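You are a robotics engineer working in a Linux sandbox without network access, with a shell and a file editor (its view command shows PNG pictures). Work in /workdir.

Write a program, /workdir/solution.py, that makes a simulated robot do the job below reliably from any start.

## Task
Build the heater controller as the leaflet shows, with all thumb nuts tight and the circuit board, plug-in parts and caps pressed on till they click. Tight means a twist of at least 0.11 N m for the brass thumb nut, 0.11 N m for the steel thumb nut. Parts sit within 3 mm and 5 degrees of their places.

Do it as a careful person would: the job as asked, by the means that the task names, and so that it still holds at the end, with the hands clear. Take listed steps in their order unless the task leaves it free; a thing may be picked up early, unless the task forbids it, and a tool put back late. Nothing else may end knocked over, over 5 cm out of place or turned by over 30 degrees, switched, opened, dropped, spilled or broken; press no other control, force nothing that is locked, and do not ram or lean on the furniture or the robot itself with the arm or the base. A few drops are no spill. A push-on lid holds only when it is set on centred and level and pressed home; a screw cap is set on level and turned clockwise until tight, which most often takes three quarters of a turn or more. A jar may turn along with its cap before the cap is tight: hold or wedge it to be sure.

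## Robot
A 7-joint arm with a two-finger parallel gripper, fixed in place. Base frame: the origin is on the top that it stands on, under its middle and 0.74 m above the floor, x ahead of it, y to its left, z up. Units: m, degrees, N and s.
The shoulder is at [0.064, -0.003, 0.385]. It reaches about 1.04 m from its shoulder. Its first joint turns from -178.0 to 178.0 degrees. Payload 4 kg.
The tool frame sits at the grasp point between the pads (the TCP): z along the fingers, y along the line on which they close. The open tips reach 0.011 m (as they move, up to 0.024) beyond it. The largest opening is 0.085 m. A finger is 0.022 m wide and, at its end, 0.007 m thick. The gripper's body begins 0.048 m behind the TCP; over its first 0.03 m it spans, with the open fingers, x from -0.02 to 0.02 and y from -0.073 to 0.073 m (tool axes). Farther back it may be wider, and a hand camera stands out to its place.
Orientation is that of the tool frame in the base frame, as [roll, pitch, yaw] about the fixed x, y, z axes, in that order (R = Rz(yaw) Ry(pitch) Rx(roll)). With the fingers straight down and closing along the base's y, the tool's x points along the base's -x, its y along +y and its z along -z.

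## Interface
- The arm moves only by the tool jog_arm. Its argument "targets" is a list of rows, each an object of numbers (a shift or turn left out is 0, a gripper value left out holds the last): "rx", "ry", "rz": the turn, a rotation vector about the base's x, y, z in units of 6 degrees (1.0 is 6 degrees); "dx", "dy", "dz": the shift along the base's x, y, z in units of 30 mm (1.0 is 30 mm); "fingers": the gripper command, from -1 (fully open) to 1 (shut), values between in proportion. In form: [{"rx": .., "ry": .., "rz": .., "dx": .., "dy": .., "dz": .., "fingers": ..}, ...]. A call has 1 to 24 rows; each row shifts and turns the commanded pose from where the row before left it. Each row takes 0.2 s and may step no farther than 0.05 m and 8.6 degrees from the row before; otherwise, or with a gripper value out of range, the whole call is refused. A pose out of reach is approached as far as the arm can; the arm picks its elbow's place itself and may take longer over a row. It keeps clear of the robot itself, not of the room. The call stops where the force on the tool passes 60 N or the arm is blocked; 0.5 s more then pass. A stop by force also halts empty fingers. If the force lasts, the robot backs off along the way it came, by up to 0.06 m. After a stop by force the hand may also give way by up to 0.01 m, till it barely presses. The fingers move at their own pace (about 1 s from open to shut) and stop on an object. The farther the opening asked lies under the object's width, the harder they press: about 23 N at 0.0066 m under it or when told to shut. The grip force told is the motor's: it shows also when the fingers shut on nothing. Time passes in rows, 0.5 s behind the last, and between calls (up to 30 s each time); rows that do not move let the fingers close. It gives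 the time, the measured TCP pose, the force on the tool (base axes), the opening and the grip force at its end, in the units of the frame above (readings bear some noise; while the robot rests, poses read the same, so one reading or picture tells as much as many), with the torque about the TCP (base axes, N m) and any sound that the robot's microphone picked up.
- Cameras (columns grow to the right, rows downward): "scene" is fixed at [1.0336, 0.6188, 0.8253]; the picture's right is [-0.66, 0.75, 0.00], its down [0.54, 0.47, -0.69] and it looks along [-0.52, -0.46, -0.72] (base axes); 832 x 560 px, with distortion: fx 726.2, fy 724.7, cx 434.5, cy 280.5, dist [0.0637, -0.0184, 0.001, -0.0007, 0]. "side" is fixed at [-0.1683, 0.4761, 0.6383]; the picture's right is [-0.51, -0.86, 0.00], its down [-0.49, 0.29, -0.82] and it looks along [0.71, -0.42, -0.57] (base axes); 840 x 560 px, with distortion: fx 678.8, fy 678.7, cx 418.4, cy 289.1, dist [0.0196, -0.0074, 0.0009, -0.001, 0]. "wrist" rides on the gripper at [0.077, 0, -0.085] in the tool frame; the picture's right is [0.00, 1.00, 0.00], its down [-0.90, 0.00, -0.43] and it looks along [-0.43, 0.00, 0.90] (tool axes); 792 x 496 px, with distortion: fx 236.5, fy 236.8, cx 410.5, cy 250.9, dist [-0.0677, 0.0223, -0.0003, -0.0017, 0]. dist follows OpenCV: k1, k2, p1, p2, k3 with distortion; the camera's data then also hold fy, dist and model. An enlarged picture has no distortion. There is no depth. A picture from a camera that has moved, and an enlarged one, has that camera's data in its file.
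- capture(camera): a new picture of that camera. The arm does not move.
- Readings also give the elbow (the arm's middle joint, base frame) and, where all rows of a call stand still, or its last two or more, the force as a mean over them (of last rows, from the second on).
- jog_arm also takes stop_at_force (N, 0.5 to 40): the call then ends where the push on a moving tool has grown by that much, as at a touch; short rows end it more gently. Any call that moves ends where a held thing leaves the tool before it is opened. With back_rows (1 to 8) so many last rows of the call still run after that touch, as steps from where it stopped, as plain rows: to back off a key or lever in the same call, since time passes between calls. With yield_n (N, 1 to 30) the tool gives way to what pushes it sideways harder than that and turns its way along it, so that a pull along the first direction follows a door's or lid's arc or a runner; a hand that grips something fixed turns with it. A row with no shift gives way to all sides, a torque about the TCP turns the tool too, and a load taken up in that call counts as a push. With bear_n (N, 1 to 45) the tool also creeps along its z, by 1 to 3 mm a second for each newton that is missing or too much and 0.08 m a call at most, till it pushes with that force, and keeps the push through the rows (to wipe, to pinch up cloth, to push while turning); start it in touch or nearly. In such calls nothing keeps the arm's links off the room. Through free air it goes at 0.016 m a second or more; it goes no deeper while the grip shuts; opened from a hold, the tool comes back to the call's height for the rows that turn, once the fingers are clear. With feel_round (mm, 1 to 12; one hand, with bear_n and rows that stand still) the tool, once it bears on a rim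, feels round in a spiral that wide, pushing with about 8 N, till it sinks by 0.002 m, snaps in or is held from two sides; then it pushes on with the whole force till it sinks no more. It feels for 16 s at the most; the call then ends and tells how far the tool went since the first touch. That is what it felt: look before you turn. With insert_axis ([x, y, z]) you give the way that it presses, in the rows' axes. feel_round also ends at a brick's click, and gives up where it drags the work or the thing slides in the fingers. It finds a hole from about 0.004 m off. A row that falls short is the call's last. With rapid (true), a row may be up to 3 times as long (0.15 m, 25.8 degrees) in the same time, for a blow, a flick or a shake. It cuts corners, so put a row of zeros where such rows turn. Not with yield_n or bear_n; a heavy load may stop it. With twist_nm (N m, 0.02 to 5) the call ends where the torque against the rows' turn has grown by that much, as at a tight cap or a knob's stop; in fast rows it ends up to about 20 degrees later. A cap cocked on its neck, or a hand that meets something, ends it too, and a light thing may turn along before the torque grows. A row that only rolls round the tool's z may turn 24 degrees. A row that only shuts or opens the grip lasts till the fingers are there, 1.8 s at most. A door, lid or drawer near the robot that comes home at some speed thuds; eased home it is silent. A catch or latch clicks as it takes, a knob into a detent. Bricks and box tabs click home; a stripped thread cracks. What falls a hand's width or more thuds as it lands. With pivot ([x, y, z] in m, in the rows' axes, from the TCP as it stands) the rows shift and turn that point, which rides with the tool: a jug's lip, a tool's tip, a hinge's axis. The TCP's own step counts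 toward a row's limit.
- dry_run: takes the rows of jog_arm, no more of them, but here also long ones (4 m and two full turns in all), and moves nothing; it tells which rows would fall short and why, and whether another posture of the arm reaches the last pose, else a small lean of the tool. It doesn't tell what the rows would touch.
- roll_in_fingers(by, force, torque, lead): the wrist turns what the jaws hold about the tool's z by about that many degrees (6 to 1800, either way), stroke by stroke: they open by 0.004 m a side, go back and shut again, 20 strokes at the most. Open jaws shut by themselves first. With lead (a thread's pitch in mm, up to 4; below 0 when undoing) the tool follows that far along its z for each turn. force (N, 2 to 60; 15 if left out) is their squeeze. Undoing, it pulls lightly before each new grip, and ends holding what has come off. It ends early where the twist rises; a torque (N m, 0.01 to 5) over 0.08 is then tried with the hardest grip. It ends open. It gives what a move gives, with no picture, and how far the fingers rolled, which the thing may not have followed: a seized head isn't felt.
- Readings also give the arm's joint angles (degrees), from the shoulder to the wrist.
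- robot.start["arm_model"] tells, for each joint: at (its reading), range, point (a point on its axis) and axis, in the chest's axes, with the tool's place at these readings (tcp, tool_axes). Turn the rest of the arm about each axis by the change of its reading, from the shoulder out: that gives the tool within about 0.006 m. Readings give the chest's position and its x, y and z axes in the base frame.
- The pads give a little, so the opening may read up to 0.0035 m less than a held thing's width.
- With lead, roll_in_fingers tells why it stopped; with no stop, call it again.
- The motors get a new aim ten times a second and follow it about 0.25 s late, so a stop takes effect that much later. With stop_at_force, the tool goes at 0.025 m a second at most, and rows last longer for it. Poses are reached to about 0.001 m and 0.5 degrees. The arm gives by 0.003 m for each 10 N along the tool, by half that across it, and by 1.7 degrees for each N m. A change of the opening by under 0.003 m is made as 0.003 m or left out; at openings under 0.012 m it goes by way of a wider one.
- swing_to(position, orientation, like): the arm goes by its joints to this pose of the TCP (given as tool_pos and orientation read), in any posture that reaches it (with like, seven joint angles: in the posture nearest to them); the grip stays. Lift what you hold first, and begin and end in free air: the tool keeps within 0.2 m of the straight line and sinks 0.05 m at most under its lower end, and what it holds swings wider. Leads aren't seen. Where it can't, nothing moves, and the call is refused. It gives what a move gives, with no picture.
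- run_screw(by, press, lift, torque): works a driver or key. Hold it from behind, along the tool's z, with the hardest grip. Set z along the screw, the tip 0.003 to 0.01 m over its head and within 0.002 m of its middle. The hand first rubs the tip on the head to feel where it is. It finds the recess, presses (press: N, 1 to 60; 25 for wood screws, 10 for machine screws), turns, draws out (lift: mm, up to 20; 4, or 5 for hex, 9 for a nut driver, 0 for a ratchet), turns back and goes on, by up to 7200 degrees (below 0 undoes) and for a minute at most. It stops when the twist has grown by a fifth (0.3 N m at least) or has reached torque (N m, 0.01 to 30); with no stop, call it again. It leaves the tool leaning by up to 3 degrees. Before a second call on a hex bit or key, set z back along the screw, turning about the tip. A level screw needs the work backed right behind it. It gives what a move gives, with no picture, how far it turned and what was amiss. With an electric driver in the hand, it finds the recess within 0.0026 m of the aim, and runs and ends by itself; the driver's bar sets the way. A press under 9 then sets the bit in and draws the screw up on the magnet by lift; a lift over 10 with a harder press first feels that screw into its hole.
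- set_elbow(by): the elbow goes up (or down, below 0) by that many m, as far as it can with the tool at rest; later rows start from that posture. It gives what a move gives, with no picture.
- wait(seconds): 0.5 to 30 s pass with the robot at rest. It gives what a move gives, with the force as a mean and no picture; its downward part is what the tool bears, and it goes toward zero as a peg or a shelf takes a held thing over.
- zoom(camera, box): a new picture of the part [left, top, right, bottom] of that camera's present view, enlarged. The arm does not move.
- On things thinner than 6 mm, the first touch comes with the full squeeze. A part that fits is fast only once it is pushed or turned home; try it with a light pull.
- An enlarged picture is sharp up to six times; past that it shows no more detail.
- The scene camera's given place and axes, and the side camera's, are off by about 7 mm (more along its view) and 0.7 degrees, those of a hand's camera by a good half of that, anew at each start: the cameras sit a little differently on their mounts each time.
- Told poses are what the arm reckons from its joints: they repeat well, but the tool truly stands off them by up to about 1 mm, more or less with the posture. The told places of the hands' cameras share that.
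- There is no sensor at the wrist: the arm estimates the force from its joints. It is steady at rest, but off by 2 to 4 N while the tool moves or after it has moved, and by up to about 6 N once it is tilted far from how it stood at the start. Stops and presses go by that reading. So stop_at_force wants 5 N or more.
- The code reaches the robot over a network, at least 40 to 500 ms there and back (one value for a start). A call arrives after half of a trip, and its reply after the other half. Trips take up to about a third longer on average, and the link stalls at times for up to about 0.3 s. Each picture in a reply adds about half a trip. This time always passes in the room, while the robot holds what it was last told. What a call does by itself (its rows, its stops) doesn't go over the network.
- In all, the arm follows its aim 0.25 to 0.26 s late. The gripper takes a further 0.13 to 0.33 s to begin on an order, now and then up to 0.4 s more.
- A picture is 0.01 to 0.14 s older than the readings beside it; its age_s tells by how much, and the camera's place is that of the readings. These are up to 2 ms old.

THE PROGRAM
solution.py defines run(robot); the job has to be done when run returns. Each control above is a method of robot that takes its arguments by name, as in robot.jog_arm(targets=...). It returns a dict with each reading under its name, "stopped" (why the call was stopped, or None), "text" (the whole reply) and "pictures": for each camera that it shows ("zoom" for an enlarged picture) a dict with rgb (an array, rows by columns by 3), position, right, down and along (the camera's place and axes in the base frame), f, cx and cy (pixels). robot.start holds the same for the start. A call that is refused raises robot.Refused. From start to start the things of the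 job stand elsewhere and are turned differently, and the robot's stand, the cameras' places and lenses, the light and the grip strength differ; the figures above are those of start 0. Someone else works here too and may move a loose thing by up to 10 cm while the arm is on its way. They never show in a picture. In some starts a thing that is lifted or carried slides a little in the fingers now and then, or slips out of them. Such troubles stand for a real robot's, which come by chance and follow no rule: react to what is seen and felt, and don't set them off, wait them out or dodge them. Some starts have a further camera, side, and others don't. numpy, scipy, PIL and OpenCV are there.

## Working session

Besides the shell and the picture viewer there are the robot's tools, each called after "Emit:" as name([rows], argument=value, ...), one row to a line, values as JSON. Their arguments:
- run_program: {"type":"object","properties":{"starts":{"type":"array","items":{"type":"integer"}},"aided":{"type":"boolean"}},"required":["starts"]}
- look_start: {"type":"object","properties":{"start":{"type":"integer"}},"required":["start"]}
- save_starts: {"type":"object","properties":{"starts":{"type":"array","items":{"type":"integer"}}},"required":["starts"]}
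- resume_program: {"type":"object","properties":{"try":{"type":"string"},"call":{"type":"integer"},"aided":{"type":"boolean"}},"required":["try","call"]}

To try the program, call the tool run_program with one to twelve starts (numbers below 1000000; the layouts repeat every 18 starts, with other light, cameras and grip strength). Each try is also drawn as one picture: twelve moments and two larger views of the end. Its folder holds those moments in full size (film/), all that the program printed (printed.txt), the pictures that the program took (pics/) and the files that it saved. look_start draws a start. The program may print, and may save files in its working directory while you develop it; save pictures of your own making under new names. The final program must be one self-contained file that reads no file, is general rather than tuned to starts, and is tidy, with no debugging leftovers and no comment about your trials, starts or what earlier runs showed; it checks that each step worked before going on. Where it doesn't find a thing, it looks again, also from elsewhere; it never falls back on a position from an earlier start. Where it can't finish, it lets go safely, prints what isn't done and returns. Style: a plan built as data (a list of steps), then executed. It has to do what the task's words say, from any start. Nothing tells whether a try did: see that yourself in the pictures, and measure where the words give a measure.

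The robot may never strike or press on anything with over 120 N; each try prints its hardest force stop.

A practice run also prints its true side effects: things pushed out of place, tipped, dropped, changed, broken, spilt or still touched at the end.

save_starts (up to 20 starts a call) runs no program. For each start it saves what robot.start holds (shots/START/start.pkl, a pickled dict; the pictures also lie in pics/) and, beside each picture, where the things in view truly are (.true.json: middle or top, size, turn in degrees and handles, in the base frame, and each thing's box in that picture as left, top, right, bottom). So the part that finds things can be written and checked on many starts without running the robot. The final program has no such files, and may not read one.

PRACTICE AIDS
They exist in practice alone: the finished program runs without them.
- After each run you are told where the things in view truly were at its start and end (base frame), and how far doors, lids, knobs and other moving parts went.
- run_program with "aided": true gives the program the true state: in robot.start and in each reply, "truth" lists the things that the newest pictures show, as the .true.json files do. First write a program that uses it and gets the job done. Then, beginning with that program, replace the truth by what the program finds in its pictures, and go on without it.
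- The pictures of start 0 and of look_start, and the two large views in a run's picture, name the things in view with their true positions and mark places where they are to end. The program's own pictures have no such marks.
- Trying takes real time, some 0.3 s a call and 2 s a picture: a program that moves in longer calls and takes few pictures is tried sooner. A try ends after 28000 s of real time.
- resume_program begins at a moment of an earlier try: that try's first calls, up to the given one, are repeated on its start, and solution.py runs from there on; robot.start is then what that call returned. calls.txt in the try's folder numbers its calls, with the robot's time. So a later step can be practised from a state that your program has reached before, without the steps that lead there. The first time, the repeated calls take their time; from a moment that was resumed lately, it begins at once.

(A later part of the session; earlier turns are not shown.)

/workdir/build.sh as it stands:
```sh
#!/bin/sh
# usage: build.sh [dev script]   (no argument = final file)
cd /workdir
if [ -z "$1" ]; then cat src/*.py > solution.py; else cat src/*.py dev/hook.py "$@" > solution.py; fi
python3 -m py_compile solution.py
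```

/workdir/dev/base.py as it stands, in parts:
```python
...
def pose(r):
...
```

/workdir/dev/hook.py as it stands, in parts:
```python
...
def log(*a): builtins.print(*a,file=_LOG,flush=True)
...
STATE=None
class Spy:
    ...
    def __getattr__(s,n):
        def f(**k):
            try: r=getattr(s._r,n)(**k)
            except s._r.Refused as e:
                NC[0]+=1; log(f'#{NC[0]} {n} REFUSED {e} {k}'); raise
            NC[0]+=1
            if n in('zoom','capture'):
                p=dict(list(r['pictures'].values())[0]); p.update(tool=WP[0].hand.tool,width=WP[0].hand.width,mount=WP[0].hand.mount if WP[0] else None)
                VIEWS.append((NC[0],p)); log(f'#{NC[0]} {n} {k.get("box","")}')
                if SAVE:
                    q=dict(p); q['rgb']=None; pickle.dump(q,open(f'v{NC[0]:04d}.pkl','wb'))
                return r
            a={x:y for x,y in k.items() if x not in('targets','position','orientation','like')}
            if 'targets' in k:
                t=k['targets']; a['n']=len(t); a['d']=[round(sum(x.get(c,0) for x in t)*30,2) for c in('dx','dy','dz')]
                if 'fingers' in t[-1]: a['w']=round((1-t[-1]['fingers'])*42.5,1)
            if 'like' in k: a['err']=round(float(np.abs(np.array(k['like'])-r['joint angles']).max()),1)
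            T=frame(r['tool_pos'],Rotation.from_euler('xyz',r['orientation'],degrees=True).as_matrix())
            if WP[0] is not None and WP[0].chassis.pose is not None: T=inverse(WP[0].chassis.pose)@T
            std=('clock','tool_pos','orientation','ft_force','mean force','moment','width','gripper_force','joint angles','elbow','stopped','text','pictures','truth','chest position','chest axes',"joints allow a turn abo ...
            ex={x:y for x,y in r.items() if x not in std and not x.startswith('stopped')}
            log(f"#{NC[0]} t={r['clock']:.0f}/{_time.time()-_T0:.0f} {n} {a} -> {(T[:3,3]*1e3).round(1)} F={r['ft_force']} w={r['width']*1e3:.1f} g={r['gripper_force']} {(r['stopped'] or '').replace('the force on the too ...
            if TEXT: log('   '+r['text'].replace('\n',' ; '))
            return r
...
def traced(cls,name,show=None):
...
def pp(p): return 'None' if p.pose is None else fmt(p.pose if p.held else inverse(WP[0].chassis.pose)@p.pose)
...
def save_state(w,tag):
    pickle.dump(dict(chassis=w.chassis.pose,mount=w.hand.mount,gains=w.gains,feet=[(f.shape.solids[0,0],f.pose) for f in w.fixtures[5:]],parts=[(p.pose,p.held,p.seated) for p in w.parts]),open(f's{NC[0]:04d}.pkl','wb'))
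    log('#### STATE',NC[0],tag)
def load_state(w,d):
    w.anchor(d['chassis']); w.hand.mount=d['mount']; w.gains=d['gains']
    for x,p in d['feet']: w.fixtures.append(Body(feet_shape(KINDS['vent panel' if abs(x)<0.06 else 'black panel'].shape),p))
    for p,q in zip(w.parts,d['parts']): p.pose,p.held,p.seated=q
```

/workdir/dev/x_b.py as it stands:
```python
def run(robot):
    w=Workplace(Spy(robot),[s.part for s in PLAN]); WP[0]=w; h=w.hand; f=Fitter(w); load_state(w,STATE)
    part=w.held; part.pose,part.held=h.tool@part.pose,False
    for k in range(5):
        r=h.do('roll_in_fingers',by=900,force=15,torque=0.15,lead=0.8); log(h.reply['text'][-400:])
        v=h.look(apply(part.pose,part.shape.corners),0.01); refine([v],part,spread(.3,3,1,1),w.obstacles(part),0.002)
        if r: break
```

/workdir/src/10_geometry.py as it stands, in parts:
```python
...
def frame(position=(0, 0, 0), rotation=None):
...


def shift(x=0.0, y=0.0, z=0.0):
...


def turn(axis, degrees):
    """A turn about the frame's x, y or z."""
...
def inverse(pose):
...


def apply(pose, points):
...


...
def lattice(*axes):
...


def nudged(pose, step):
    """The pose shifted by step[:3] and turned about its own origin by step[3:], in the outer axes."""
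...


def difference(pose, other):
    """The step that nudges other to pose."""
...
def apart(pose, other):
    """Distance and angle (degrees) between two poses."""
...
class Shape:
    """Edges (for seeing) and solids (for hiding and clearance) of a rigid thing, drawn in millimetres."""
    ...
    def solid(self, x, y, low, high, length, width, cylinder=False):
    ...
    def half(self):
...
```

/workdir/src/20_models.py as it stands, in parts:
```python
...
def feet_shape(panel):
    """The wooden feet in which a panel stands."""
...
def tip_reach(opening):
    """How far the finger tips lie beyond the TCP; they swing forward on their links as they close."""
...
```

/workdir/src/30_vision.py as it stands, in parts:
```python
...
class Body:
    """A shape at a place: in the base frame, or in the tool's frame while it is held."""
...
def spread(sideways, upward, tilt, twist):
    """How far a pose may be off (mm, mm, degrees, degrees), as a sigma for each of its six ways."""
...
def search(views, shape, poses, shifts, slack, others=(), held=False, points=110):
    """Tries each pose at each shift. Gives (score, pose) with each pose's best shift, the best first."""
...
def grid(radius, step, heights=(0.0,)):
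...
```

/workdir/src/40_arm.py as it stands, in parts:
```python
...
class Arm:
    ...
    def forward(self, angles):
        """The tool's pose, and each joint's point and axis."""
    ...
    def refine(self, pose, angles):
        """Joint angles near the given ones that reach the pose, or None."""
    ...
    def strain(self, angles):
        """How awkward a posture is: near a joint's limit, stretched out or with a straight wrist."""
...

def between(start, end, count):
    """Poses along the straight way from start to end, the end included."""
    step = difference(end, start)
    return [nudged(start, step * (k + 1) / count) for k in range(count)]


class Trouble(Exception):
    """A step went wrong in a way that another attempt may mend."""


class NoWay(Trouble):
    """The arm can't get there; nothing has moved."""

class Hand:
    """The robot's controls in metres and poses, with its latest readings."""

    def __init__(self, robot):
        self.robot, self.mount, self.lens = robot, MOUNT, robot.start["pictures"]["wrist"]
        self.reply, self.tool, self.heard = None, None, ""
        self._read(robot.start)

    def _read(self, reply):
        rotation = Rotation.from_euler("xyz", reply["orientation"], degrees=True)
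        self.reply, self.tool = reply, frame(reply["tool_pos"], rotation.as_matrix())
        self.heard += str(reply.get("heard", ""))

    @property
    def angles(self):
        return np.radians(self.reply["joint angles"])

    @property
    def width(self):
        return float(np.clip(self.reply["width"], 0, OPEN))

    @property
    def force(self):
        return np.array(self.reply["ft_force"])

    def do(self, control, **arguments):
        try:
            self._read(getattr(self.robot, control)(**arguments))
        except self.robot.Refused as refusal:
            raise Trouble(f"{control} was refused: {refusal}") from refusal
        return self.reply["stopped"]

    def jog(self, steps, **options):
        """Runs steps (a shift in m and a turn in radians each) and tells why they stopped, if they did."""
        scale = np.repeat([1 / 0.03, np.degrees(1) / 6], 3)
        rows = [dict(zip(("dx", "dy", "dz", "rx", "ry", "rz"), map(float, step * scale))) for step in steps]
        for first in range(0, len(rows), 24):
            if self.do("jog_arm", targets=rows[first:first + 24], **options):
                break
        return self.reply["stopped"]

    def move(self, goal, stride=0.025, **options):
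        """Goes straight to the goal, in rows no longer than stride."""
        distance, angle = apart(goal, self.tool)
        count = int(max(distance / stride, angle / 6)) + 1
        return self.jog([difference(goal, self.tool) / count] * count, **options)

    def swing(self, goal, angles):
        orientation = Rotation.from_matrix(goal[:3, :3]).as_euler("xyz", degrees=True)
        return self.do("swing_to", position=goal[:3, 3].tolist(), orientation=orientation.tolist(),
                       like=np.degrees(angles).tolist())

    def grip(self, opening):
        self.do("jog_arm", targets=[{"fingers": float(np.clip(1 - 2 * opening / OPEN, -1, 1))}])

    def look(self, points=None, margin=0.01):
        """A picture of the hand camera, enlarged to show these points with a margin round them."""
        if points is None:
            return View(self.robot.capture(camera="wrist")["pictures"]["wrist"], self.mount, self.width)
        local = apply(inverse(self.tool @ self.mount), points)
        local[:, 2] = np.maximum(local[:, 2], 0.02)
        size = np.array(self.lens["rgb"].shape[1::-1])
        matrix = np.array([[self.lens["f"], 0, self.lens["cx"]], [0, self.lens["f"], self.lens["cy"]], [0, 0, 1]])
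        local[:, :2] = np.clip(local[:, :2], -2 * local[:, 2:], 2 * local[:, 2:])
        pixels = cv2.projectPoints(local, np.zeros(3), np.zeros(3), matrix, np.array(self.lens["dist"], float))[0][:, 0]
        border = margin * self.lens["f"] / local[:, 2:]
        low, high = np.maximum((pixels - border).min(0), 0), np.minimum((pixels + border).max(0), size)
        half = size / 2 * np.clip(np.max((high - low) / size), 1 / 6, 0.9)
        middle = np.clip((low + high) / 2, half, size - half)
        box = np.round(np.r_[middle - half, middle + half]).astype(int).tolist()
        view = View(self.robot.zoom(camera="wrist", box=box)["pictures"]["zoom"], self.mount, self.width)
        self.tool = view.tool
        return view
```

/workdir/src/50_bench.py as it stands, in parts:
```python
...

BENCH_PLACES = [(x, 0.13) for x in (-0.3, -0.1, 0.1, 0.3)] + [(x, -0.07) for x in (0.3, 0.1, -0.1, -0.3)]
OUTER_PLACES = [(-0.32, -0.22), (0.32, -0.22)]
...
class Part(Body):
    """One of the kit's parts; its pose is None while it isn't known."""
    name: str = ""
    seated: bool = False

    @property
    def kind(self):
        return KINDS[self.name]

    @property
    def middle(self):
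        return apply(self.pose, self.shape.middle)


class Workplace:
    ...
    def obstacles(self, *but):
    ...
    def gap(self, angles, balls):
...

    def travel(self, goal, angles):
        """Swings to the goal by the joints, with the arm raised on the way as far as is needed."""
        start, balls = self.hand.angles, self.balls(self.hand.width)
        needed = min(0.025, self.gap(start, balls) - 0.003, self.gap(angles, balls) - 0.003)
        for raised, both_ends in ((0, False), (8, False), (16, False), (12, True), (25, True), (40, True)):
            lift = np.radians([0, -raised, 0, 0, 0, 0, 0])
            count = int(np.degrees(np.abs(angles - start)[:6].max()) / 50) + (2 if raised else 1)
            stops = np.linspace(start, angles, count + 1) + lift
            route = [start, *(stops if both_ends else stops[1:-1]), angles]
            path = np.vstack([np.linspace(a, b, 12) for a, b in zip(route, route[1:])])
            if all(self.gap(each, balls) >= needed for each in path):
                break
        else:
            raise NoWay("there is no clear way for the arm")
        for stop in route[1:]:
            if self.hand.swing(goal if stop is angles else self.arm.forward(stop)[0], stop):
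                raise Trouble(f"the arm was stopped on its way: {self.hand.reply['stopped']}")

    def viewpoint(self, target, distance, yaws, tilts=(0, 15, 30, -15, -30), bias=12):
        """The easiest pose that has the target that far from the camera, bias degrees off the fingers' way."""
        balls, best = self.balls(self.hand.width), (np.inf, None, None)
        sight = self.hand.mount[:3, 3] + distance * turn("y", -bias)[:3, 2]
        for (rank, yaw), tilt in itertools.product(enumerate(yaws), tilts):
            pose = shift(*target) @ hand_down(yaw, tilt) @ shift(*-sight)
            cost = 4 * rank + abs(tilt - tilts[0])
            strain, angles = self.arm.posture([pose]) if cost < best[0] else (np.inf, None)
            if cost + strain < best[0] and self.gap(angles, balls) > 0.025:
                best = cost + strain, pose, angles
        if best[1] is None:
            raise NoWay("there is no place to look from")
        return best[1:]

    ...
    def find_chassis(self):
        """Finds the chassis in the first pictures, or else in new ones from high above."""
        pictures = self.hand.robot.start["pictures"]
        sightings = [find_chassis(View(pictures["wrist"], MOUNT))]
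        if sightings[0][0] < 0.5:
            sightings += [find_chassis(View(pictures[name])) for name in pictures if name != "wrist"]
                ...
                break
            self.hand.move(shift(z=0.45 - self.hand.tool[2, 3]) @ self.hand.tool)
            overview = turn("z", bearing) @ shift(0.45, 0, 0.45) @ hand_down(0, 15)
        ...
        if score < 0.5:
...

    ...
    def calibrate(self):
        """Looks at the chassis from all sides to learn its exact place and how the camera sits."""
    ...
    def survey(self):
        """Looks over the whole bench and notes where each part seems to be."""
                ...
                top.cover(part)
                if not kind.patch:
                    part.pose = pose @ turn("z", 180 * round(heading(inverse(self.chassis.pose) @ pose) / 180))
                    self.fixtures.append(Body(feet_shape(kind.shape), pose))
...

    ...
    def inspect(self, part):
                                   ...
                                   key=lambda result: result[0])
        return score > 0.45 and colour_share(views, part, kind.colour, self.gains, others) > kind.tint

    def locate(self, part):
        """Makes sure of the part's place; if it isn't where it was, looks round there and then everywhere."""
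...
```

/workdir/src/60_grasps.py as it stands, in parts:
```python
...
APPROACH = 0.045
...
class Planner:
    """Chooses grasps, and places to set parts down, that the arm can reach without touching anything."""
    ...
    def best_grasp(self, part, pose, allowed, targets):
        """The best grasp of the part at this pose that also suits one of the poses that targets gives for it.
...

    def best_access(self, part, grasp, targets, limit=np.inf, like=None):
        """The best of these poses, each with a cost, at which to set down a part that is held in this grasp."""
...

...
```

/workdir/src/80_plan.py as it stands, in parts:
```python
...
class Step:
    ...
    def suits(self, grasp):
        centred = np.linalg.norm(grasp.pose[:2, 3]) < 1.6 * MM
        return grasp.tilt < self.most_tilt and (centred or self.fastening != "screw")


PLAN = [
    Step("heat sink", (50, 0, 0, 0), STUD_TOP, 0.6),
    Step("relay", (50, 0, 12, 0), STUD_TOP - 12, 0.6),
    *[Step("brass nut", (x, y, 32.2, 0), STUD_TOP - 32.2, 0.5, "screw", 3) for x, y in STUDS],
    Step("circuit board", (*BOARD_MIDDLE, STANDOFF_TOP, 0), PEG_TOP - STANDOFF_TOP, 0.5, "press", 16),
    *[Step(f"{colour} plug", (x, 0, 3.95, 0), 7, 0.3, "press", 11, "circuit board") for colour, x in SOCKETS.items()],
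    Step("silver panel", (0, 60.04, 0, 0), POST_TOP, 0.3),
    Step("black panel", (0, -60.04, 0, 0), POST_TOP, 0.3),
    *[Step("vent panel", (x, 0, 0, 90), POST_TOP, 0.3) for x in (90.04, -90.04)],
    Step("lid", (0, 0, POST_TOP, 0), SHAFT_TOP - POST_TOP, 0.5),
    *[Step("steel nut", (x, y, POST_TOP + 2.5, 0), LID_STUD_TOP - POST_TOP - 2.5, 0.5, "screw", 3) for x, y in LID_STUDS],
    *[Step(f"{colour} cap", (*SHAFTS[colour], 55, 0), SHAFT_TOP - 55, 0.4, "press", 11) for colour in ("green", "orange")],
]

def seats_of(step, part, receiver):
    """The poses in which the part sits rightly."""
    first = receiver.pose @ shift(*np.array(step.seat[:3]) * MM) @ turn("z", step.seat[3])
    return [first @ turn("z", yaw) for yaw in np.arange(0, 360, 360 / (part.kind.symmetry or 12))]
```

```bash
cd /workdir
python3 - <<'E'
p='/workdir/src/40_arm.py'; s=open(p).read()
old=s[s.index('class Hand:'):s.index('    def look(self')]
new='''class Hand:
    """The robot's controls in metres and poses, with its latest readings.

    tool is where the hand is measured to be, and aim is where it was last sent.
    """

    def __init__(self, robot):
        self.robot, self.mount, self.lens = robot, MOUNT, robot.start["pictures"]["wrist"]
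        self.reply, self.tool, self.aim, self.heard = None, None, None, ""
        self._read(robot.start)

    def _read(self, reply, aim=None):
        rotation = Rotation.from_euler("xyz", reply["orientation"], degrees=True)
        self.reply, self.tool = reply, frame(reply["tool_pos"], rotation.as_matrix())
        followed = aim is not None and not reply["stopped"] and apart(aim, self.tool)[0] < 0.02
        self.aim = aim if followed else self.tool
        self.heard += f"{reply.get('heard') or ''} "

    @property
    def angles(self):
        return np.radians(self.reply["joint angles"])

    @property
    def width(self):
        return float(np.clip(self.reply["width"], 0, OPEN))

    @property
    def clicked(self):
        return "snap" in self.heard or "click" in self.heard

    def do(self, control, aim=None, **arguments):
        """Calls a control and tells why it stopped, if it did."""
        try:
            self._read(getattr(self.robot, control)(**arguments), aim)
        except self.robot.Refused as refusal:
            raise Trouble(f"{control} was refused: {refusal}") from refusal
        return self.reply["stopped"]

    def move(self, goal, stride=0.025, **options):
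        """Goes straight to the goal, in rows no longer than stride."""
        distance, angle = apart(goal, self.aim)
        count = min(int(max(distance / stride, angle / 6)) + 1, 24)
        step = difference(goal, self.aim) / count * np.repeat([1 / 0.03, np.degrees(1) / 6], 3)
        row = dict(zip(("dx", "dy", "dz", "rx", "ry", "rz"), step.tolist()))
        return self.do("jog_arm", goal, targets=[row] * count, **options)

    def rise(self, height, stride=0.025, **options):
        return self.move(shift(z=height) @ self.aim, stride, **options)

    def swing(self, goal, angles):
        orientation = Rotation.from_matrix(goal[:3, :3]).as_euler("xyz", degrees=True)
        return self.do("swing_to", goal, position=goal[:3, 3].tolist(), orientation=orientation.tolist(),
                       like=np.degrees(angles).tolist())

    def grip(self, opening):
        self.do("jog_arm", self.aim, targets=[{"fingers": float(np.clip(1 - 2 * opening / OPEN, -1, 1))}])

    def feel(self, force, radius):
        """Bears down on a rim and feels round for the hole."""
        return self.do("jog_arm", targets=[{}] * 4, bear_n=force, feel_round=radius, insert_axis=[0, 0, -1])

'''
s=s.replace(old,new)
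old=s[s.index('def between('):s.index('class Trouble')]
s=s.replace(old,'')
open(p,'w').write(s)

p='/workdir/src/50_bench.py'; s=open(p).read()
old=s[s.index('    def travel(self'):s.index('    def viewpoint(')]
new='''    def in_free_air(self, pose, angles, balls):
        """The pose, raised until the hand is well clear of everything: (gap, pose, angles)."""
        best = self.gap(angles, balls), pose, angles
        for height in (0.02, 0.04, 0.07):
            raised = self.arm.refine(shift(z=height) @ pose, angles) if best[0] < FREE_AIR else None
            if raised is not None and self.arm.strain(raised) < np.inf and self.gap(raised, balls) > best[0] + 0.003:
                best = self.gap(raised, balls), shift(z=height) @ pose, raised
        return best

    def travel(self, goal, angles):
        """Rises clear, swings over by the joints with the arm lifted as far as is needed, and sinks to the goal."""
        hand, balls = self.hand, self.balls(self.hand.width)
        first_gap, first, start = self.in_free_air(hand.aim, hand.angles, balls)
        last_gap, last, end = self.in_free_air(goal, angles, balls)
        needed = min(FREE_AIR, first_gap - 0.003, last_gap - 0.003)
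        for raised, both_ends in ((0, False), (8, False), (16, False), (12, True), (25, True), (40, True)):
            count = int(np.degrees(np.abs(end - start)[:6].max()) / 50) + (2 if raised else 1)
            stops = np.linspace(start, end, count + 1) + np.radians([0, -raised, 0, 0, 0, 0, 0])
            route = [start, *(stops if both_ends else stops[1:-1]), end]
            path = np.vstack([np.linspace(a, b, 12) for a, b in zip(route, route[1:])])
            if all(self.gap(each, balls) >= needed for each in path):
                break
        else:
            raise NoWay("there is no clear way for the arm")
        stopped = first is not hand.aim and hand.move(first, 0.012)
        for stop in route[1:]:
            stopped = stopped or hand.swing(last if stop is end else self.arm.forward(stop)[0], stop)
        if stopped or last is not goal and hand.move(goal, 0.012):
            raise Trouble(f"the arm was stopped on its way ({hand.reply['stopped']})")

'''
s=s.replace(old,new)
s=s.replace('BENCH_PLACES = [','FREE_AIR = 0.025\nBENCH_PLACES = [')
s=s.replace("self.hand.move(shift(z=0.45 - self.hand.tool[2, 3]) @ self.hand.tool)","self.hand.rise(0.45 - self.hand.tool[2, 3])")
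s=s.replace('''    seated: bool = False
''','''    seated: bool = False
    score: float = 0.0              # how well its edges matched when it was last seen closely
''')
s=s.replace('''                if not kind.patch:
                    part.pose = pose @''','''                if kind.perch:
                    length, width = 2 * kind.shape.solids[0, 3:5] / MM
                    self.fixtures.append(Body(Shape(3.0).solid(0, 0, -kind.perch, -1, length, width), pose))
                if not kind.patch:
                    part.pose = pose @''')
s=s.replace('''        return score > 0.45 and''','''        part.score = score
        return score > 0.45 and''')
open(p,'w').write(s)
p='/workdir/dev/hook.py'; s=open(p).read()
s=s.replace("feet=[(f.shape.solids[0,0],f.pose) for f in w.fixtures[5:]],parts=[(p.pose,p.held,p.seated) for p in w.parts])","feet=[(f.shape.solids,f.shape.edges,f.pose) for f in w.fixtures[5:]],parts=[(p.pose,p.held,p.seated,p.score) for p in w.parts],start={k:(v if k!='pictures' else {'wrist':dict(v['wrist'],rgb=None)}) for k,v in w.hand.robot.start.items()})")
s=s.replace("    for x,p in d['feet']: w.fixtures.append(Body(feet_shape(KINDS['vent panel' if abs(x)<0.06 else 'black panel'].shape),p))\n","    for so,ed,p in d['feet']: sh=Shape(3); sh.solids,sh.edges=so,ed; w.fixtures.append(Body(sh,p))\n").replace("p.pose,p.held,p.seated=q","p.pose,p.held,p.seated,p.score=q")
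s+='''
def tr_step():
    f=Fitter.fit_part
    def g(self,part,step):
        save_state(self.place,'begin '+part.name); t=_time.time()
        r=f(self,part,step); log('@@ DONE' if r else '@@ FAILED',part.name,pp(part),f'{_time.time()-t:.0f}s'); return r
    Fitter.fit_part=g
    h=Fitter.height_over
    def hh(self,part,seat):
        r=h(self,part,seat); log(f'   height {r*1e3:.2f}'); return r
    Fitter.height_over=hh
    rc=Fitter.recover
    def rr(self,part,*a):
        log('@@ TROUBLE',part.name,sys.exc_info()[1]); return rc(self,part,*a)
    Fitter.recover=rr
tr_step()
traced(Fitter,'set_down'); traced(Fitter,'take'); traced(Fitter,'align'); traced(Fitter,'check')
def print(*a): log('@@ PRINT',*a)
_Workplace=Workplace
def Workplace(robot,names):
    w=_Workplace(Spy(robot),names); WP[0]=w
    if STATE:
        load_state(w,STATE); w.find_chassis=w.calibrate=w.survey=lambda:None
    return w
_run=run
def run(robot):
    try: _run(robot)
    except Exception: log('@@ CRASH',traceback.format_exc()); builtins.print('CRASH')
    builtins.print('seated',sum(p.seated for p in WP[0].parts),'troubles',sum('@@ TROUBLE' in l for l in open('log.txt')))
'''
open(p,'w').write(s)
E
cat > src/70_skills.py <<'E'


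# ------------------------------------------------------------------------------------ handling parts

CARRY_HEIGHT = 0.085        # of a carried part's underside over the chassis' plate
THREAD_PITCH = 0.8          # mm
ATTEMPTS = 6


class Fitter:
    """Takes parts up, carries them, fits them and checks them."""

    def __init__(self, place):
        self.place, self.hand, self.planner = place, place.hand, Planner(place)
        self.grasp = self.origin = None

    def take(self, part, grasp, access):
        place, hand = self.place, self.hand
        hand.grip(access.opening)
        place.travel(part.pose @ grasp.pose @ shift(z=-APPROACH), access.angles)
        view = hand.look(apply(part.pose, part.shape.corners), 0.008)
        seen = Body(part.shape, part.pose)
        if refine([view], seen, spread(1, 0.15, 0.3, 1), place.obstacles(part), 0.002) < 0.6 * part.score:
            raise Trouble(f"the {part.name} is no longer where it was")
        part.pose, goal = seen.pose, seen.pose @ grasp.pose
        blocked = hand.move(goal @ shift(z=-0.022), 0.01) or hand.move(goal, 0.005, stop_at_force=12)
        if not blocked:
            hand.grip(0)
        if blocked or not max(grasp.width - 0.0045, MM) < hand.width < grasp.width + 0.003:
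            self.let_go(part, access.opening)
            raise Trouble(f"the {part.name} was not gripped")
        x, _, z = (inverse(hand.tool) @ goal)[:3, 3]
        self.grasp, self.origin = replace(grasp), part.pose
        part.pose, part.held = shift(x, 0, z) @ inverse(grasp.pose), True
        self.lift(part)
        self.see_held(part, first=True)

    def lift(self, part):
        lowest = apply(self.hand.tool @ part.pose, part.shape.corners)[:, 2].min()
        height = max(self.place.chassis.pose[2, 3] + CARRY_HEIGHT - lowest, 0.025)
        if not self.hand.rise(0.02, 0.005):
            self.hand.rise(height - 0.02, 0.02)

    def let_go(self, part, opening):
        """Opens the fingers and draws them out."""
        hand = self.hand
        if part.held:
            part.pose, part.held = hand.tool @ part.pose, False
        if apart(hand.aim, hand.tool)[0] > 0.002:
            hand.move(shift(z=hand.tool[2, 3] - hand.aim[2, 3] - MM) @ hand.aim, 0.004)
        hand.grip(opening)
        hand.move(hand.aim @ shift(z=-APPROACH), 0.012)

    def still_held(self, part):
        """Whether the part is in the fingers; if it has slipped out, it is taken to lie right below."""
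        if part.held and self.hand.width < max(self.grasp.width - 0.0045, MM):
            part.pose, part.held = self.hand.tool @ part.pose, False
            part.pose = shift(z=self.place.level + part.shape.half.min() - part.middle[2]) @ part.pose
        return part.held

    def see_held(self, part, first=False):
        """Measures how the part sits in the fingers."""
        if not self.still_held(part):
            raise Trouble(f"the {part.name} has slipped out")
        before, firm = part.pose, np.r_[np.array([1.0, 0.2, 0.15]) * MM, np.radians([0.5, 2.0, 0.5])]
        view = self.hand.look(apply(self.hand.tool @ part.pose, part.shape.corners), 0.008)
        score = refine([view], part, firm, [], 0.002)
        if score < 0.75 * part.score or not first and apart(part.pose, before)[0] > 0.8 * MM:
            pivot = shift(z=tip_reach(self.hand.width) - 0.006)
            turned = [pivot @ turn("y", angle) @ inverse(pivot) @ before for angle in range(-40, 41, 2)]
            shifts = lattice(np.arange(-12, 13), [0], np.arange(-14, 15)) * MM
            starts = [part.pose] + [pose for _, pose in search([view], part.shape, turned, shifts, MM, held=True)[:4]]
            bodies = [Body(part.shape, pose, held=True) for pose in starts]
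            scores = [refine([view], body, firm * (2, 1, 10, 2, 2, 2), [], 0.0015) for body in bodies]
            score, part.pose = max(scores), bodies[int(np.argmax(scores))].pose
        part.score, self.grasp.pose = max(score, 0.5), inverse(part.pose)
        if score < 0.3:
            raise Trouble(f"the {part.name} can't be made out in the fingers")

    def hover(self, part, access, height):
        """Carries the held part to that height over its place."""
        goal = shift(z=height) @ access.place @ self.grasp.pose
        angles = self.place.arm.refine(goal, access.angles)
        if angles is None:
            raise NoWay(f"the arm can't bring the {part.name} to its place")
        self.place.travel(goal, angles)

    def set_down(self, part, access):
        """Leaves the held part on the bench."""
        self.hover(part, access, 0.04)
        self.see_held(part)
        goal = access.place @ self.grasp.pose
        self.hand.move(shift(z=0.008) @ goal, 0.012)
        self.hand.move(shift(z=-0.7 * MM) @ goal, 0.002, stop_at_force=6)
        self.let_go(part, access.opening)

    def first_access(self, part, aims):
        """The first of the aims that can be met with the part as it is held: (rank, access)."""
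        for rank, (allowed, targets) in enumerate(aims):
            access = self.planner.best_access(part, self.grasp, targets(self.grasp) if allowed(self.grasp) < np.inf else ())
            if access.cost < np.inf:
                return rank, access
        return len(aims), self.planner.best_access(part, self.grasp, [(0.0, self.origin)], margin=-0.002)

    def put_aside(self, part, access):
        if access.cost == np.inf:
            raise NoWay(f"there is no place to put the {part.name} down")
        self.set_down(part, access)

    def fetch(self, part, step, seats):
        """Gets the part into the hand in a grasp that suits its seat, regrasping as needed."""
        for _ in range(5):
            if not part.held:
                self.place.locate(part)
            aims = list(self.planner.aims(part, step, seats))
            if not part.held:
                choices = (self.planner.best_grasp(part, part.pose, *aim)[1:] for aim in aims)
                grasp, access = next((choice for choice in choices if choice[0]), (None, None))
                if grasp is None:
                    raise Trouble(f"there is no way to take the {part.name}")
                self.take(part, grasp, access)
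            rank, access = self.first_access(part, aims)
            if rank == 0:
                return access
            self.put_aside(part, access)
        raise Trouble(f"the {part.name} won't come upright")

    def align(self, part, step, receiver, seat):
        """Brings the held part just over its seat, by pictures that show both. Gives the seat as seen."""
        hand, seen = self.hand, Body(receiver.shape, receiver.pose)
        others = [part] + [other for other in self.place.parts if other.seated and other is not receiver]
        for count in range(5):
            self.see_held(part)
            around = apply(receiver.pose @ seat, part.shape.corners)
            view = hand.look(np.vstack([around, around + step.entry * MM * UP]), 0.03)
            seen.pose = receiver.pose
            refine([view], seen, spread(0.7, 0.15, 0.03, 0.1), others, 0.001)
            goal = shift(z=(step.entry + 2.5) * MM) @ seen.pose @ seat @ self.grasp.pose
            corners = apply(part.pose, part.shape.corners[:8])
            miss = apply(goal, corners) - apply(hand.tool, corners)
            if count == 4 or np.linalg.norm(miss[:, :2], axis=1).max() < step.play * MM and miss[:, 2].min() > -0.002:
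                break
            error = difference(goal, hand.tool)
            if count == 0 and miss[:, 2].mean() < -0.006:
                hand.move(goal, 0.008)
            else:
                hand.move(nudged(hand.aim, error * (0.75 if np.abs(miss).max() < 0.0015 else 1)), 0.004)
        return seen.pose @ seat

    def height_over(self, part, seat):
        return (self.hand.tool @ part.pose)[2, 3] - seat[2, 3]

    def put_in(self, part, step, receiver, access):
        """Lowers the held part into its seat, or as far as it goes onto its thread. Gives the seat as seen."""
        hand, relative = self.hand, inverse(receiver.pose) @ access.place
        home = (step.entry - 2.5 if step.fastening == "screw" else 2.5) * MM
        self.hover(part, access, (step.entry + 22) * MM)
        for attempt in range(4):
            seat = self.align(part, step, receiver, relative)
            hand.heard = ""
            hand.rise(-self.height_over(part, seat) - 0.003, 0.004, stop_at_force=7)
            at_rim = self.height_over(part, seat) > (step.entry - 2) * MM
            if attempt and at_rim and self.still_held(part):
                hand.feel(12, 2)
            if step.fastening == "press" and not hand.clicked and self.still_held(part):
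                hand.rise(-self.height_over(part, seat) - 0.013, 0.002, stop_at_force=30 if attempt else 22)
            elif self.height_over(part, seat) > home and self.height_over(part, seat) < (step.entry - 2) * MM:
                hand.rise(-self.height_over(part, seat) - 0.005, 0.004, stop_at_force=15)
            if not self.still_held(part) or hand.clicked or self.height_over(part, seat) < home:
                return seat
            hand.move(shift(z=(step.entry + 5) * MM) @ seat @ self.grasp.pose, 0.005)
        raise Trouble(f"the {part.name} does not go in")

    def screw_down(self, part, seat):
        """Runs a nut down its stud and tightens it."""
        hand = self.hand
        for _ in range(4):
            stopped = hand.do("roll_in_fingers", by=900, force=15, torque=0.14, lead=THREAD_PITCH)
            if stopped and self.height_over(part, seat) < 0.0025:
                break
        hand.do("roll_in_fingers", by=90, force=25, torque=0.2, lead=THREAD_PITCH)
        if not stopped:
            raise Trouble(f"the {part.name} does not get tight")

    def check(self, part, step, seat):
        """Makes sure in a picture that the part sits in its seat."""
        view = self.hand.look(apply(seat, part.shape.corners), 0.015)
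        others = self.place.obstacles(part)
        shifts = grid(0.001, 0.0005, np.arange(-1.5, step.entry + 6, 0.5) * MM)
        seen = Body(part.shape, search([view], part.shape, [seat], shifts, 0.0005, others, points=200)[0][1])
        score = refine([view], seen, spread(0.7, 1, 1, 1), others, 0.001)
        distance, angle = apart(seen.pose, seat)
        if score < 0.4 or distance > 0.0028 or angle > 4:
            raise Trouble(f"the {part.name} does not sit right")
        part.pose, part.seated = seen.pose, True

    def recover(self, part):
        """Gets the hand back into free air after a trouble."""
        with suppress(Trouble):
            if self.still_held(part):
                self.lift(part)
            else:
                self.hand.rise(0.03)

    def fit_part(self, part, step):
        """Does one step of the plan and tells whether it worked."""
        receiver = next((other for other in self.place.parts if other.name == step.onto), self.place.chassis)
        for _ in range(ATTEMPTS):
            try:
                access = self.fetch(part, step, step.seats(receiver))
                seat = self.put_in(part, step, receiver, access)
                if step.fastening == "screw":
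                    self.screw_down(part, seat)
                self.let_go(part, access.opening)
                self.check(part, step, seat)
                return True
            except Trouble as trouble:
                print(f"Trouble: {trouble}.")
                self.recover(part)
        return False

    def withdraw(self):
        """Puts down whatever is still in the fingers and takes the hand clear."""
        part = self.place.held
        if part and self.still_held(part):
            with suppress(Trouble):
                self.put_aside(part, self.first_access(part, list(self.planner.aims(part, None, []))[1:])[1])
        with suppress(Trouble):
            self.hand.rise(0.08)
E
python3 - <<'E'
p='/workdir/src/80_plan.py'; s=open(p).read()
s=s[:s.index('\n\ndef seats_of')]
s=s.replace('''self.fastening != "screw")
''','''self.fastening != "screw")

    def seats(self, receiver):
        """The poses in which the part sits rightly."""
        first = receiver.pose @ shift(*np.array(self.seat[:3]) * MM) @ turn("z", self.seat[3])
        return [first @ turn("z", yaw) for yaw in np.arange(0, 360, 360 / (KINDS[self.part].symmetry or 12))]
''')
s=s.replace("STUD_TOP, 0.6),","STUD_TOP, 0.9),").replace("STUD_TOP - 12, 0.6)","STUD_TOP - 12, 0.9)").replace('32.2, 0.5, "screw", 3)','32.2, 0.7, "screw", 4)').replace('2.5, 0.5, "screw", 3)','2.5, 0.7, "screw", 4)').replace('STANDOFF_TOP, 0.5,','STANDOFF_TOP, 0.7,').replace("7, 0.3,","7, 0.4,").replace("POST_TOP, 0.3)","POST_TOP, 0.45)").replace("POST_TOP, 0.5)","POST_TOP, 0.7)").replace("55, 0.4,","55, 0.6,")
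s+='''

def run(robot):
    place = Workplace(robot, [step.part for step in PLAN])
    fitter = Fitter(place)
    try:
        place.find_chassis()
        place.calibrate()
        place.survey()
        for step, part in zip(PLAN, place.parts):
            if not part.seated and not fitter.fit_part(part, step):
                break
    except Trouble as trouble:
        print(f"Trouble: {trouble}.")
    fitter.withdraw()
    missing = [part.name for part in place.parts if not part.seated]
    print(f"Not done: {', '.join(missing)}." if missing else "The heater controller is built.")
'''
open(p,'w').write(s)
p='/workdir/src/60_grasps.py'; s=open(p).read()
s=s.replace("def best_access(self, part, grasp, targets, limit=np.inf, like=None):","def best_access(self, part, grasp, targets, limit=np.inf, like=None):")
open(p,'w').write(s)
p='/workdir/src/70_skills.py'; s=open(p).read()
s=s.replace(", margin=-0.002)",")")
open(p,'w').write(s)
E
echo > dev/x_none.py; ./build.sh dev/x_none.py; cat > dev/sum.sh <<'E'
#!/bin/bash
# sum.sh RUNNO : troubles and failures of each start of a run
for d in runs/$1_*; do echo "-- $d: $(grep -c '@@ DONE' $d/log.txt) done, $(grep -o '^#[0-9]* t=[0-9/]*' $d/log.txt | tail -1)"; awk '/^#[0-9]/{n=$1} /@@ (TROUBLE|FAILED|CRASH)/{print "  " n, substr($0,4,150)} /^(Traceback|[A-Za-z]*Error)/{print "  " substr($0,1,200)}' $d/log.txt; done
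E
chmod +x dev/sum.sh
```

```text
(no output)
```

Emit:
run_program(starts=[0,4,11])

```text
start 0: the program ran to its end; ended at 2304 s after 1237 calls; force stops 0; side effects: cc side1 is still touched; picture: runs/011_start0/film.png
truly, at the start (base frame, m): gold heat sink middle [0.882, 0.109, 0.017], turned -100.0 degrees; white relay middle [0.759, 0.179, 0.021], turned 172.0 degrees; silver socket panel middle [0.287, -0.051, 0.036], turned -180.0 degrees; black mains panel middle [0.287, -0.109, 0.036], turned -180.0 degrees; teal vent panel middle [0.307, 0.056, 0.036], turned -180.0 degrees; teal vent panel middle [0.267, 0.003, 0.036], turned -180.0 degrees; black controller lid middle [0.76, -0.045, 0.027], turned -180.0 degrees; brass thumb nut middle [0.398, -0.087, 0.017], turned -86.0 degrees; brass thumb nut middle [0.281, 0.201, 0.006], turned 33.0 degrees; green circuit board middle [0.322, 0.13, 0.024], turned -180.0 degrees; red fuse middle [0.393, -0.044, 0.018], turned -136.0 degrees; blue timer module middle [0.756, 0.107, 0.018], turned -72.0 degrees; yellow capacitor middle [0.509, 0.099, 0.018], turned -100.0 degrees; purple sensor module middle [0.394, 0.127, 0.018], turned -38.0 degrees; steel thumb nut middle [0.427, 0.17, 0.017], turned 115.0 degrees; steel thumb nut middle [0.352, 0.183, 0.017], turned 116.0 degrees
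truly, at the end (base frame, m): gold heat sink middle [0.572, -0.01, 0.024], turned 179.0 degrees; white relay middle [0.572, -0.01, 0.04], turned 180.0 degrees; silver socket panel middle [0.522, 0.052, 0.043], turned 180.0 degrees; black mains panel middle [0.521, -0.072, 0.043], turned 180.0 degrees; teal vent panel middle [0.611, -0.011, 0.043], turned -90.0 degrees; teal vent panel middle [0.431, -0.009, 0.205], turned 90.0 degrees; black controller lid middle [0.76, -0.045, 0.027], turned 180.0 degrees; brass thumb nut middle [0.571, -0.034, 0.056], turned 21.0 degrees; brass thumb nut middle [0.571, 0.014, 0.056], turned 12.0 degrees; green circuit board middle [0.491, -0.03, 0.031], turned 180.0 degrees; red fuse middle [0.523, -0.03, 0.042], turned 180.0 degrees; blue timer module middle [0.502, -0.03, 0.042], turned 0.0 degrees; yellow capacitor middle [0.481, -0.03, 0.042], turned 0.0 degrees; purple sensor module middle [0.46, -0.03, 0.042], turned 180.0 degrees; steel thumb nut middle [0.427, 0.17, 0.017], turned 115.0 degrees; steel thumb nut middle [0.352, 0.183, 0.017], turned 115.0 degrees
seated 12 troubles 14

start 4: the program ran to its end; ended at 3153 s after 1145 calls; force stops 0; side effects: none; picture: runs/011_start4/film.png
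truly, at the start (base frame, m): gold heat sink middle [0.848, 0.161, 0.017], turned -13.0 degrees; white relay middle [0.747, 0.165, 0.021], turned -180.0 degrees; silver socket panel middle [0.287, -0.001, 0.036], turned -180.0 degrees; black mains panel middle [0.287, -0.059, 0.036], turned -180.0 degrees; teal vent panel middle [0.307, 0.106, 0.036], turned -180.0 degrees; teal vent panel middle [0.267, 0.053, 0.036], turned -180.0 degrees; black controller lid middle [0.76, 0.005, 0.027], turned -180.0 degrees; brass thumb nut middle [0.145, 0.203, 0.008], turned 97.0 degrees; brass thumb nut middle [0.503, 0.257, 0.008], turned -176.0 degrees; green circuit board middle [0.322, 0.18, 0.024], turned -180.0 degrees; red fuse middle [0.592, 0.151, 0.018], turned 174.0 degrees; blue timer module middle [0.703, 0.142, 0.018], turned 8.0 degrees; yellow capacitor middle [0.719, 0.229, 0.018], turned -25.0 degrees; purple sensor module middle [0.451, 0.177, 0.018], turned -75.0 degrees; steel thumb nut middle [0.511, 0.135, 0.017], turned 137.0 degrees; steel thumb nut middle [0.397, 0.042, 0.017], turned 60.0 degrees
truly, at the end (base frame, m): gold heat sink middle [0.564, 0.036, 0.024], turned -177.0 degrees; white relay middle [0.564, 0.036, 0.04], turned 3.0 degrees; silver socket panel middle [0.511, 0.096, 0.043], turned -177.0 degrees; black mains panel middle [0.517, -0.028, 0.043], turned -177.0 degrees; teal vent panel middle [0.424, 0.029, 0.043], turned 93.0 degrees; teal vent panel middle [0.604, 0.038, 0.043], turned -87.0 degrees; black controller lid middle [0.514, 0.034, 0.076], turned -177.0 degrees; brass thumb nut middle [0.563, 0.06, 0.056], turned -40.0 degrees; brass thumb nut middle [0.565, 0.012, 0.056], turned -34.0 degrees; green circuit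 board middle [0.485, 0.013, 0.031], turned -177.0 degrees; red fuse middle [0.516, 0.014, 0.042], turned 2.0 degrees; blue timer module middle [0.495, 0.013, 0.042], turned -178.0 degrees; yellow capacitor middle [0.475, 0.012, 0.043], turned -178.0 degrees; purple sensor module middle [0.453, 0.011, 0.042], turned 2.0 degrees; steel thumb nut middle [0.428, -0.029, 0.076], turned 136.0 degrees; steel thumb nut middle [0.6, 0.097, 0.076], turned 111.0 degrees
solution.py:1850: UserWarning: Gimbal lock detected. Setting third angle to zero since it is not possible to uniquely determine all angles.
  log(f'== {name} {who} {_time.time()-t:.0f}s',show(self,r,*a) if show else ''); return r
seated 15 troubles 11

start 11: the program ran to its end; ended at 2222 s after 1065 calls; force stops 0; side effects: none; picture: runs/011_start11/film.png
truly, at the start (base frame, m): gold heat sink middle [0.547, -0.188, 0.015], turned -38.0 degrees; white relay middle [0.605, -0.089, 0.021], turned 68.0 degrees; silver socket panel middle [0.399, 0.413, 0.036], turned 90.0 degrees; black mains panel middle [0.341, 0.413, 0.036], turned 90.0 degrees; teal vent panel middle [0.506, 0.393, 0.036], turned 90.0 degrees; teal vent panel middle [0.453, 0.433, 0.036], turned 90.0 degrees; black controller lid middle [0.405, -0.06, 0.027], turned 90.0 degrees; brass thumb nut middle [0.652, 0.261, 0.008], turned -93.0 degrees; brass thumb nut middle [0.476, 0.521, 0.017], turned 17.0 degrees; green circuit board middle [0.58, 0.378, 0.024], turned 90.0 degrees; red fuse middle [0.654, 0.398, 0.009], turned 0.0 degrees; blue timer module middle [0.535, -0.029, 0.018], turned -142.0 degrees; yellow capacitor middle [0.637, 0.106, 0.018], turned 6.0 degrees; purple sensor module middle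 [0.543, 0.036, 0.018], turned -179.0 degrees; steel thumb nut middle [0.53, 0.247, 0.017], turned -178.0 degrees; steel thumb nut middle [0.282, 0.441, 0.017], turned 143.0 degrees
truly, at the end (base frame, m): gold heat sink middle [0.44, 0.112, 0.024], turned -90.0 degrees; white relay middle [0.441, 0.112, 0.04], turned 91.0 degrees; silver socket panel middle [0.503, 0.163, 0.043], turned 90.0 degrees; black mains panel middle [0.378, 0.162, 0.043], turned 90.0 degrees; teal vent panel middle [0.439, 0.295, 0.013], turned -180.0 degrees; teal vent panel middle [0.441, 0.087, 0.043], turned 0.0 degrees; black controller lid middle [0.405, -0.06, 0.027], turned 90.0 degrees; brass thumb nut middle [0.417, 0.112, 0.056], turned -30.0 degrees; brass thumb nut middle [0.465, 0.112, 0.056], turned -156.0 degrees; green circuit board middle [0.42, 0.192, 0.031], turned 91.0 degrees; red fuse middle [0.42, 0.16, 0.042], turned 90.0 degrees; blue timer module middle [0.42, 0.181, 0.042], turned 91.0 degrees; yellow capacitor middle [0.42, 0.202, 0.042], turned -89.0 degrees; purple sensor module middle [0.42, 0.223, 0.042], turned -89.0 degrees; steel thumb nut middle [0.53, 0.247, 0.017], turned -178.0 degrees; steel thumb nut middle [0.282, 0.441, 0.017], turned 143.0 degrees
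solution.py:1850: UserWarning: Gimbal lock detected. Setting third angle to zero since it is not possible to uniquely determine all angles.
  log(f'== {name} {who} {_time.time()-t:.0f}s',show(self,r,*a) if show else ''); return r
seated 12 troubles 11
```

```bash
cd /workdir; dev/sum.sh 011
```

```text
-- runs/011_start0: 12 done, #1237 t=2304/1512
  #124 TROUBLE brass nut the brass nut was not gripped
  #399 TROUBLE yellow plug the arm was stopped on its way (the held thing left the tool; the commanded pose is now the measured one)
  #658 TROUBLE black panel the black panel does not sit right
  #733 TROUBLE vent panel the vent panel does not sit right
  #769 TROUBLE vent panel the vent panel does not sit right
  #799 TROUBLE vent panel the vent panel does not sit right
  #813 TROUBLE vent panel the vent panel has slipped out
  #857 TROUBLE vent panel the vent panel does not sit right
  #962 TROUBLE vent panel the vent panel does not go in
  #1014 TROUBLE vent panel the vent panel does not go in
  #1069 TROUBLE vent panel the vent panel does not go in
  #1127 TROUBLE vent panel the vent panel does not go in
  #1176 TROUBLE vent panel the vent panel does not go in
  #1234 TROUBLE vent panel the vent panel does not go in
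  #1236 FAILED vent panel [7.16 -0.14 45.96 | -179.85 1.40 -0.00] 382s
-- runs/011_start11: 12 done, #1065 t=2222/1250
  #621 TROUBLE vent panel the vent panel does not sit right
  #648 TROUBLE vent panel the vent panel does not sit right
  #681 TROUBLE vent panel the vent panel does not sit right
  #717 TROUBLE vent panel the vent panel does not sit right
  #747 TROUBLE vent panel the vent panel does not sit right
  #816 TROUBLE vent panel the vent panel does not sit right
  #873 TROUBLE vent panel the vent panel was not found
  #922 TROUBLE vent panel the vent panel was not found
  #965 TROUBLE vent panel the vent panel was not found
  #1014 TROUBLE vent panel the vent panel was not found
  #1063 TROUBLE vent panel the vent panel was not found
  #1064 FAILED vent panel None 232s
-- runs/011_start4: 15 done, #1145 t=3153/1767
  #105 TROUBLE brass nut the brass nut is no longer where it was
  #670 TROUBLE vent panel the vent panel does not sit right
  #706 TROUBLE vent panel the vent panel does not sit right
  #742 TROUBLE vent panel the vent panel does not sit right
  #778 TROUBLE vent panel the vent panel does not sit right
  #971 TROUBLE steel nut the steel nut does not sit right
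  #988 TROUBLE steel nut the arm was stopped on its way (the held thing left the tool; the commanded pose is now the measured one)
  #1006 TROUBLE steel nut the steel nut was not gripped
  #1023 TROUBLE steel nut the steel nut is no longer where it was
  #1050 TROUBLE steel nut there is no way to take the steel nut
  #1143 TROUBLE steel nut the steel nut was not found
  #1144 FAILED steel nut None 382s
```

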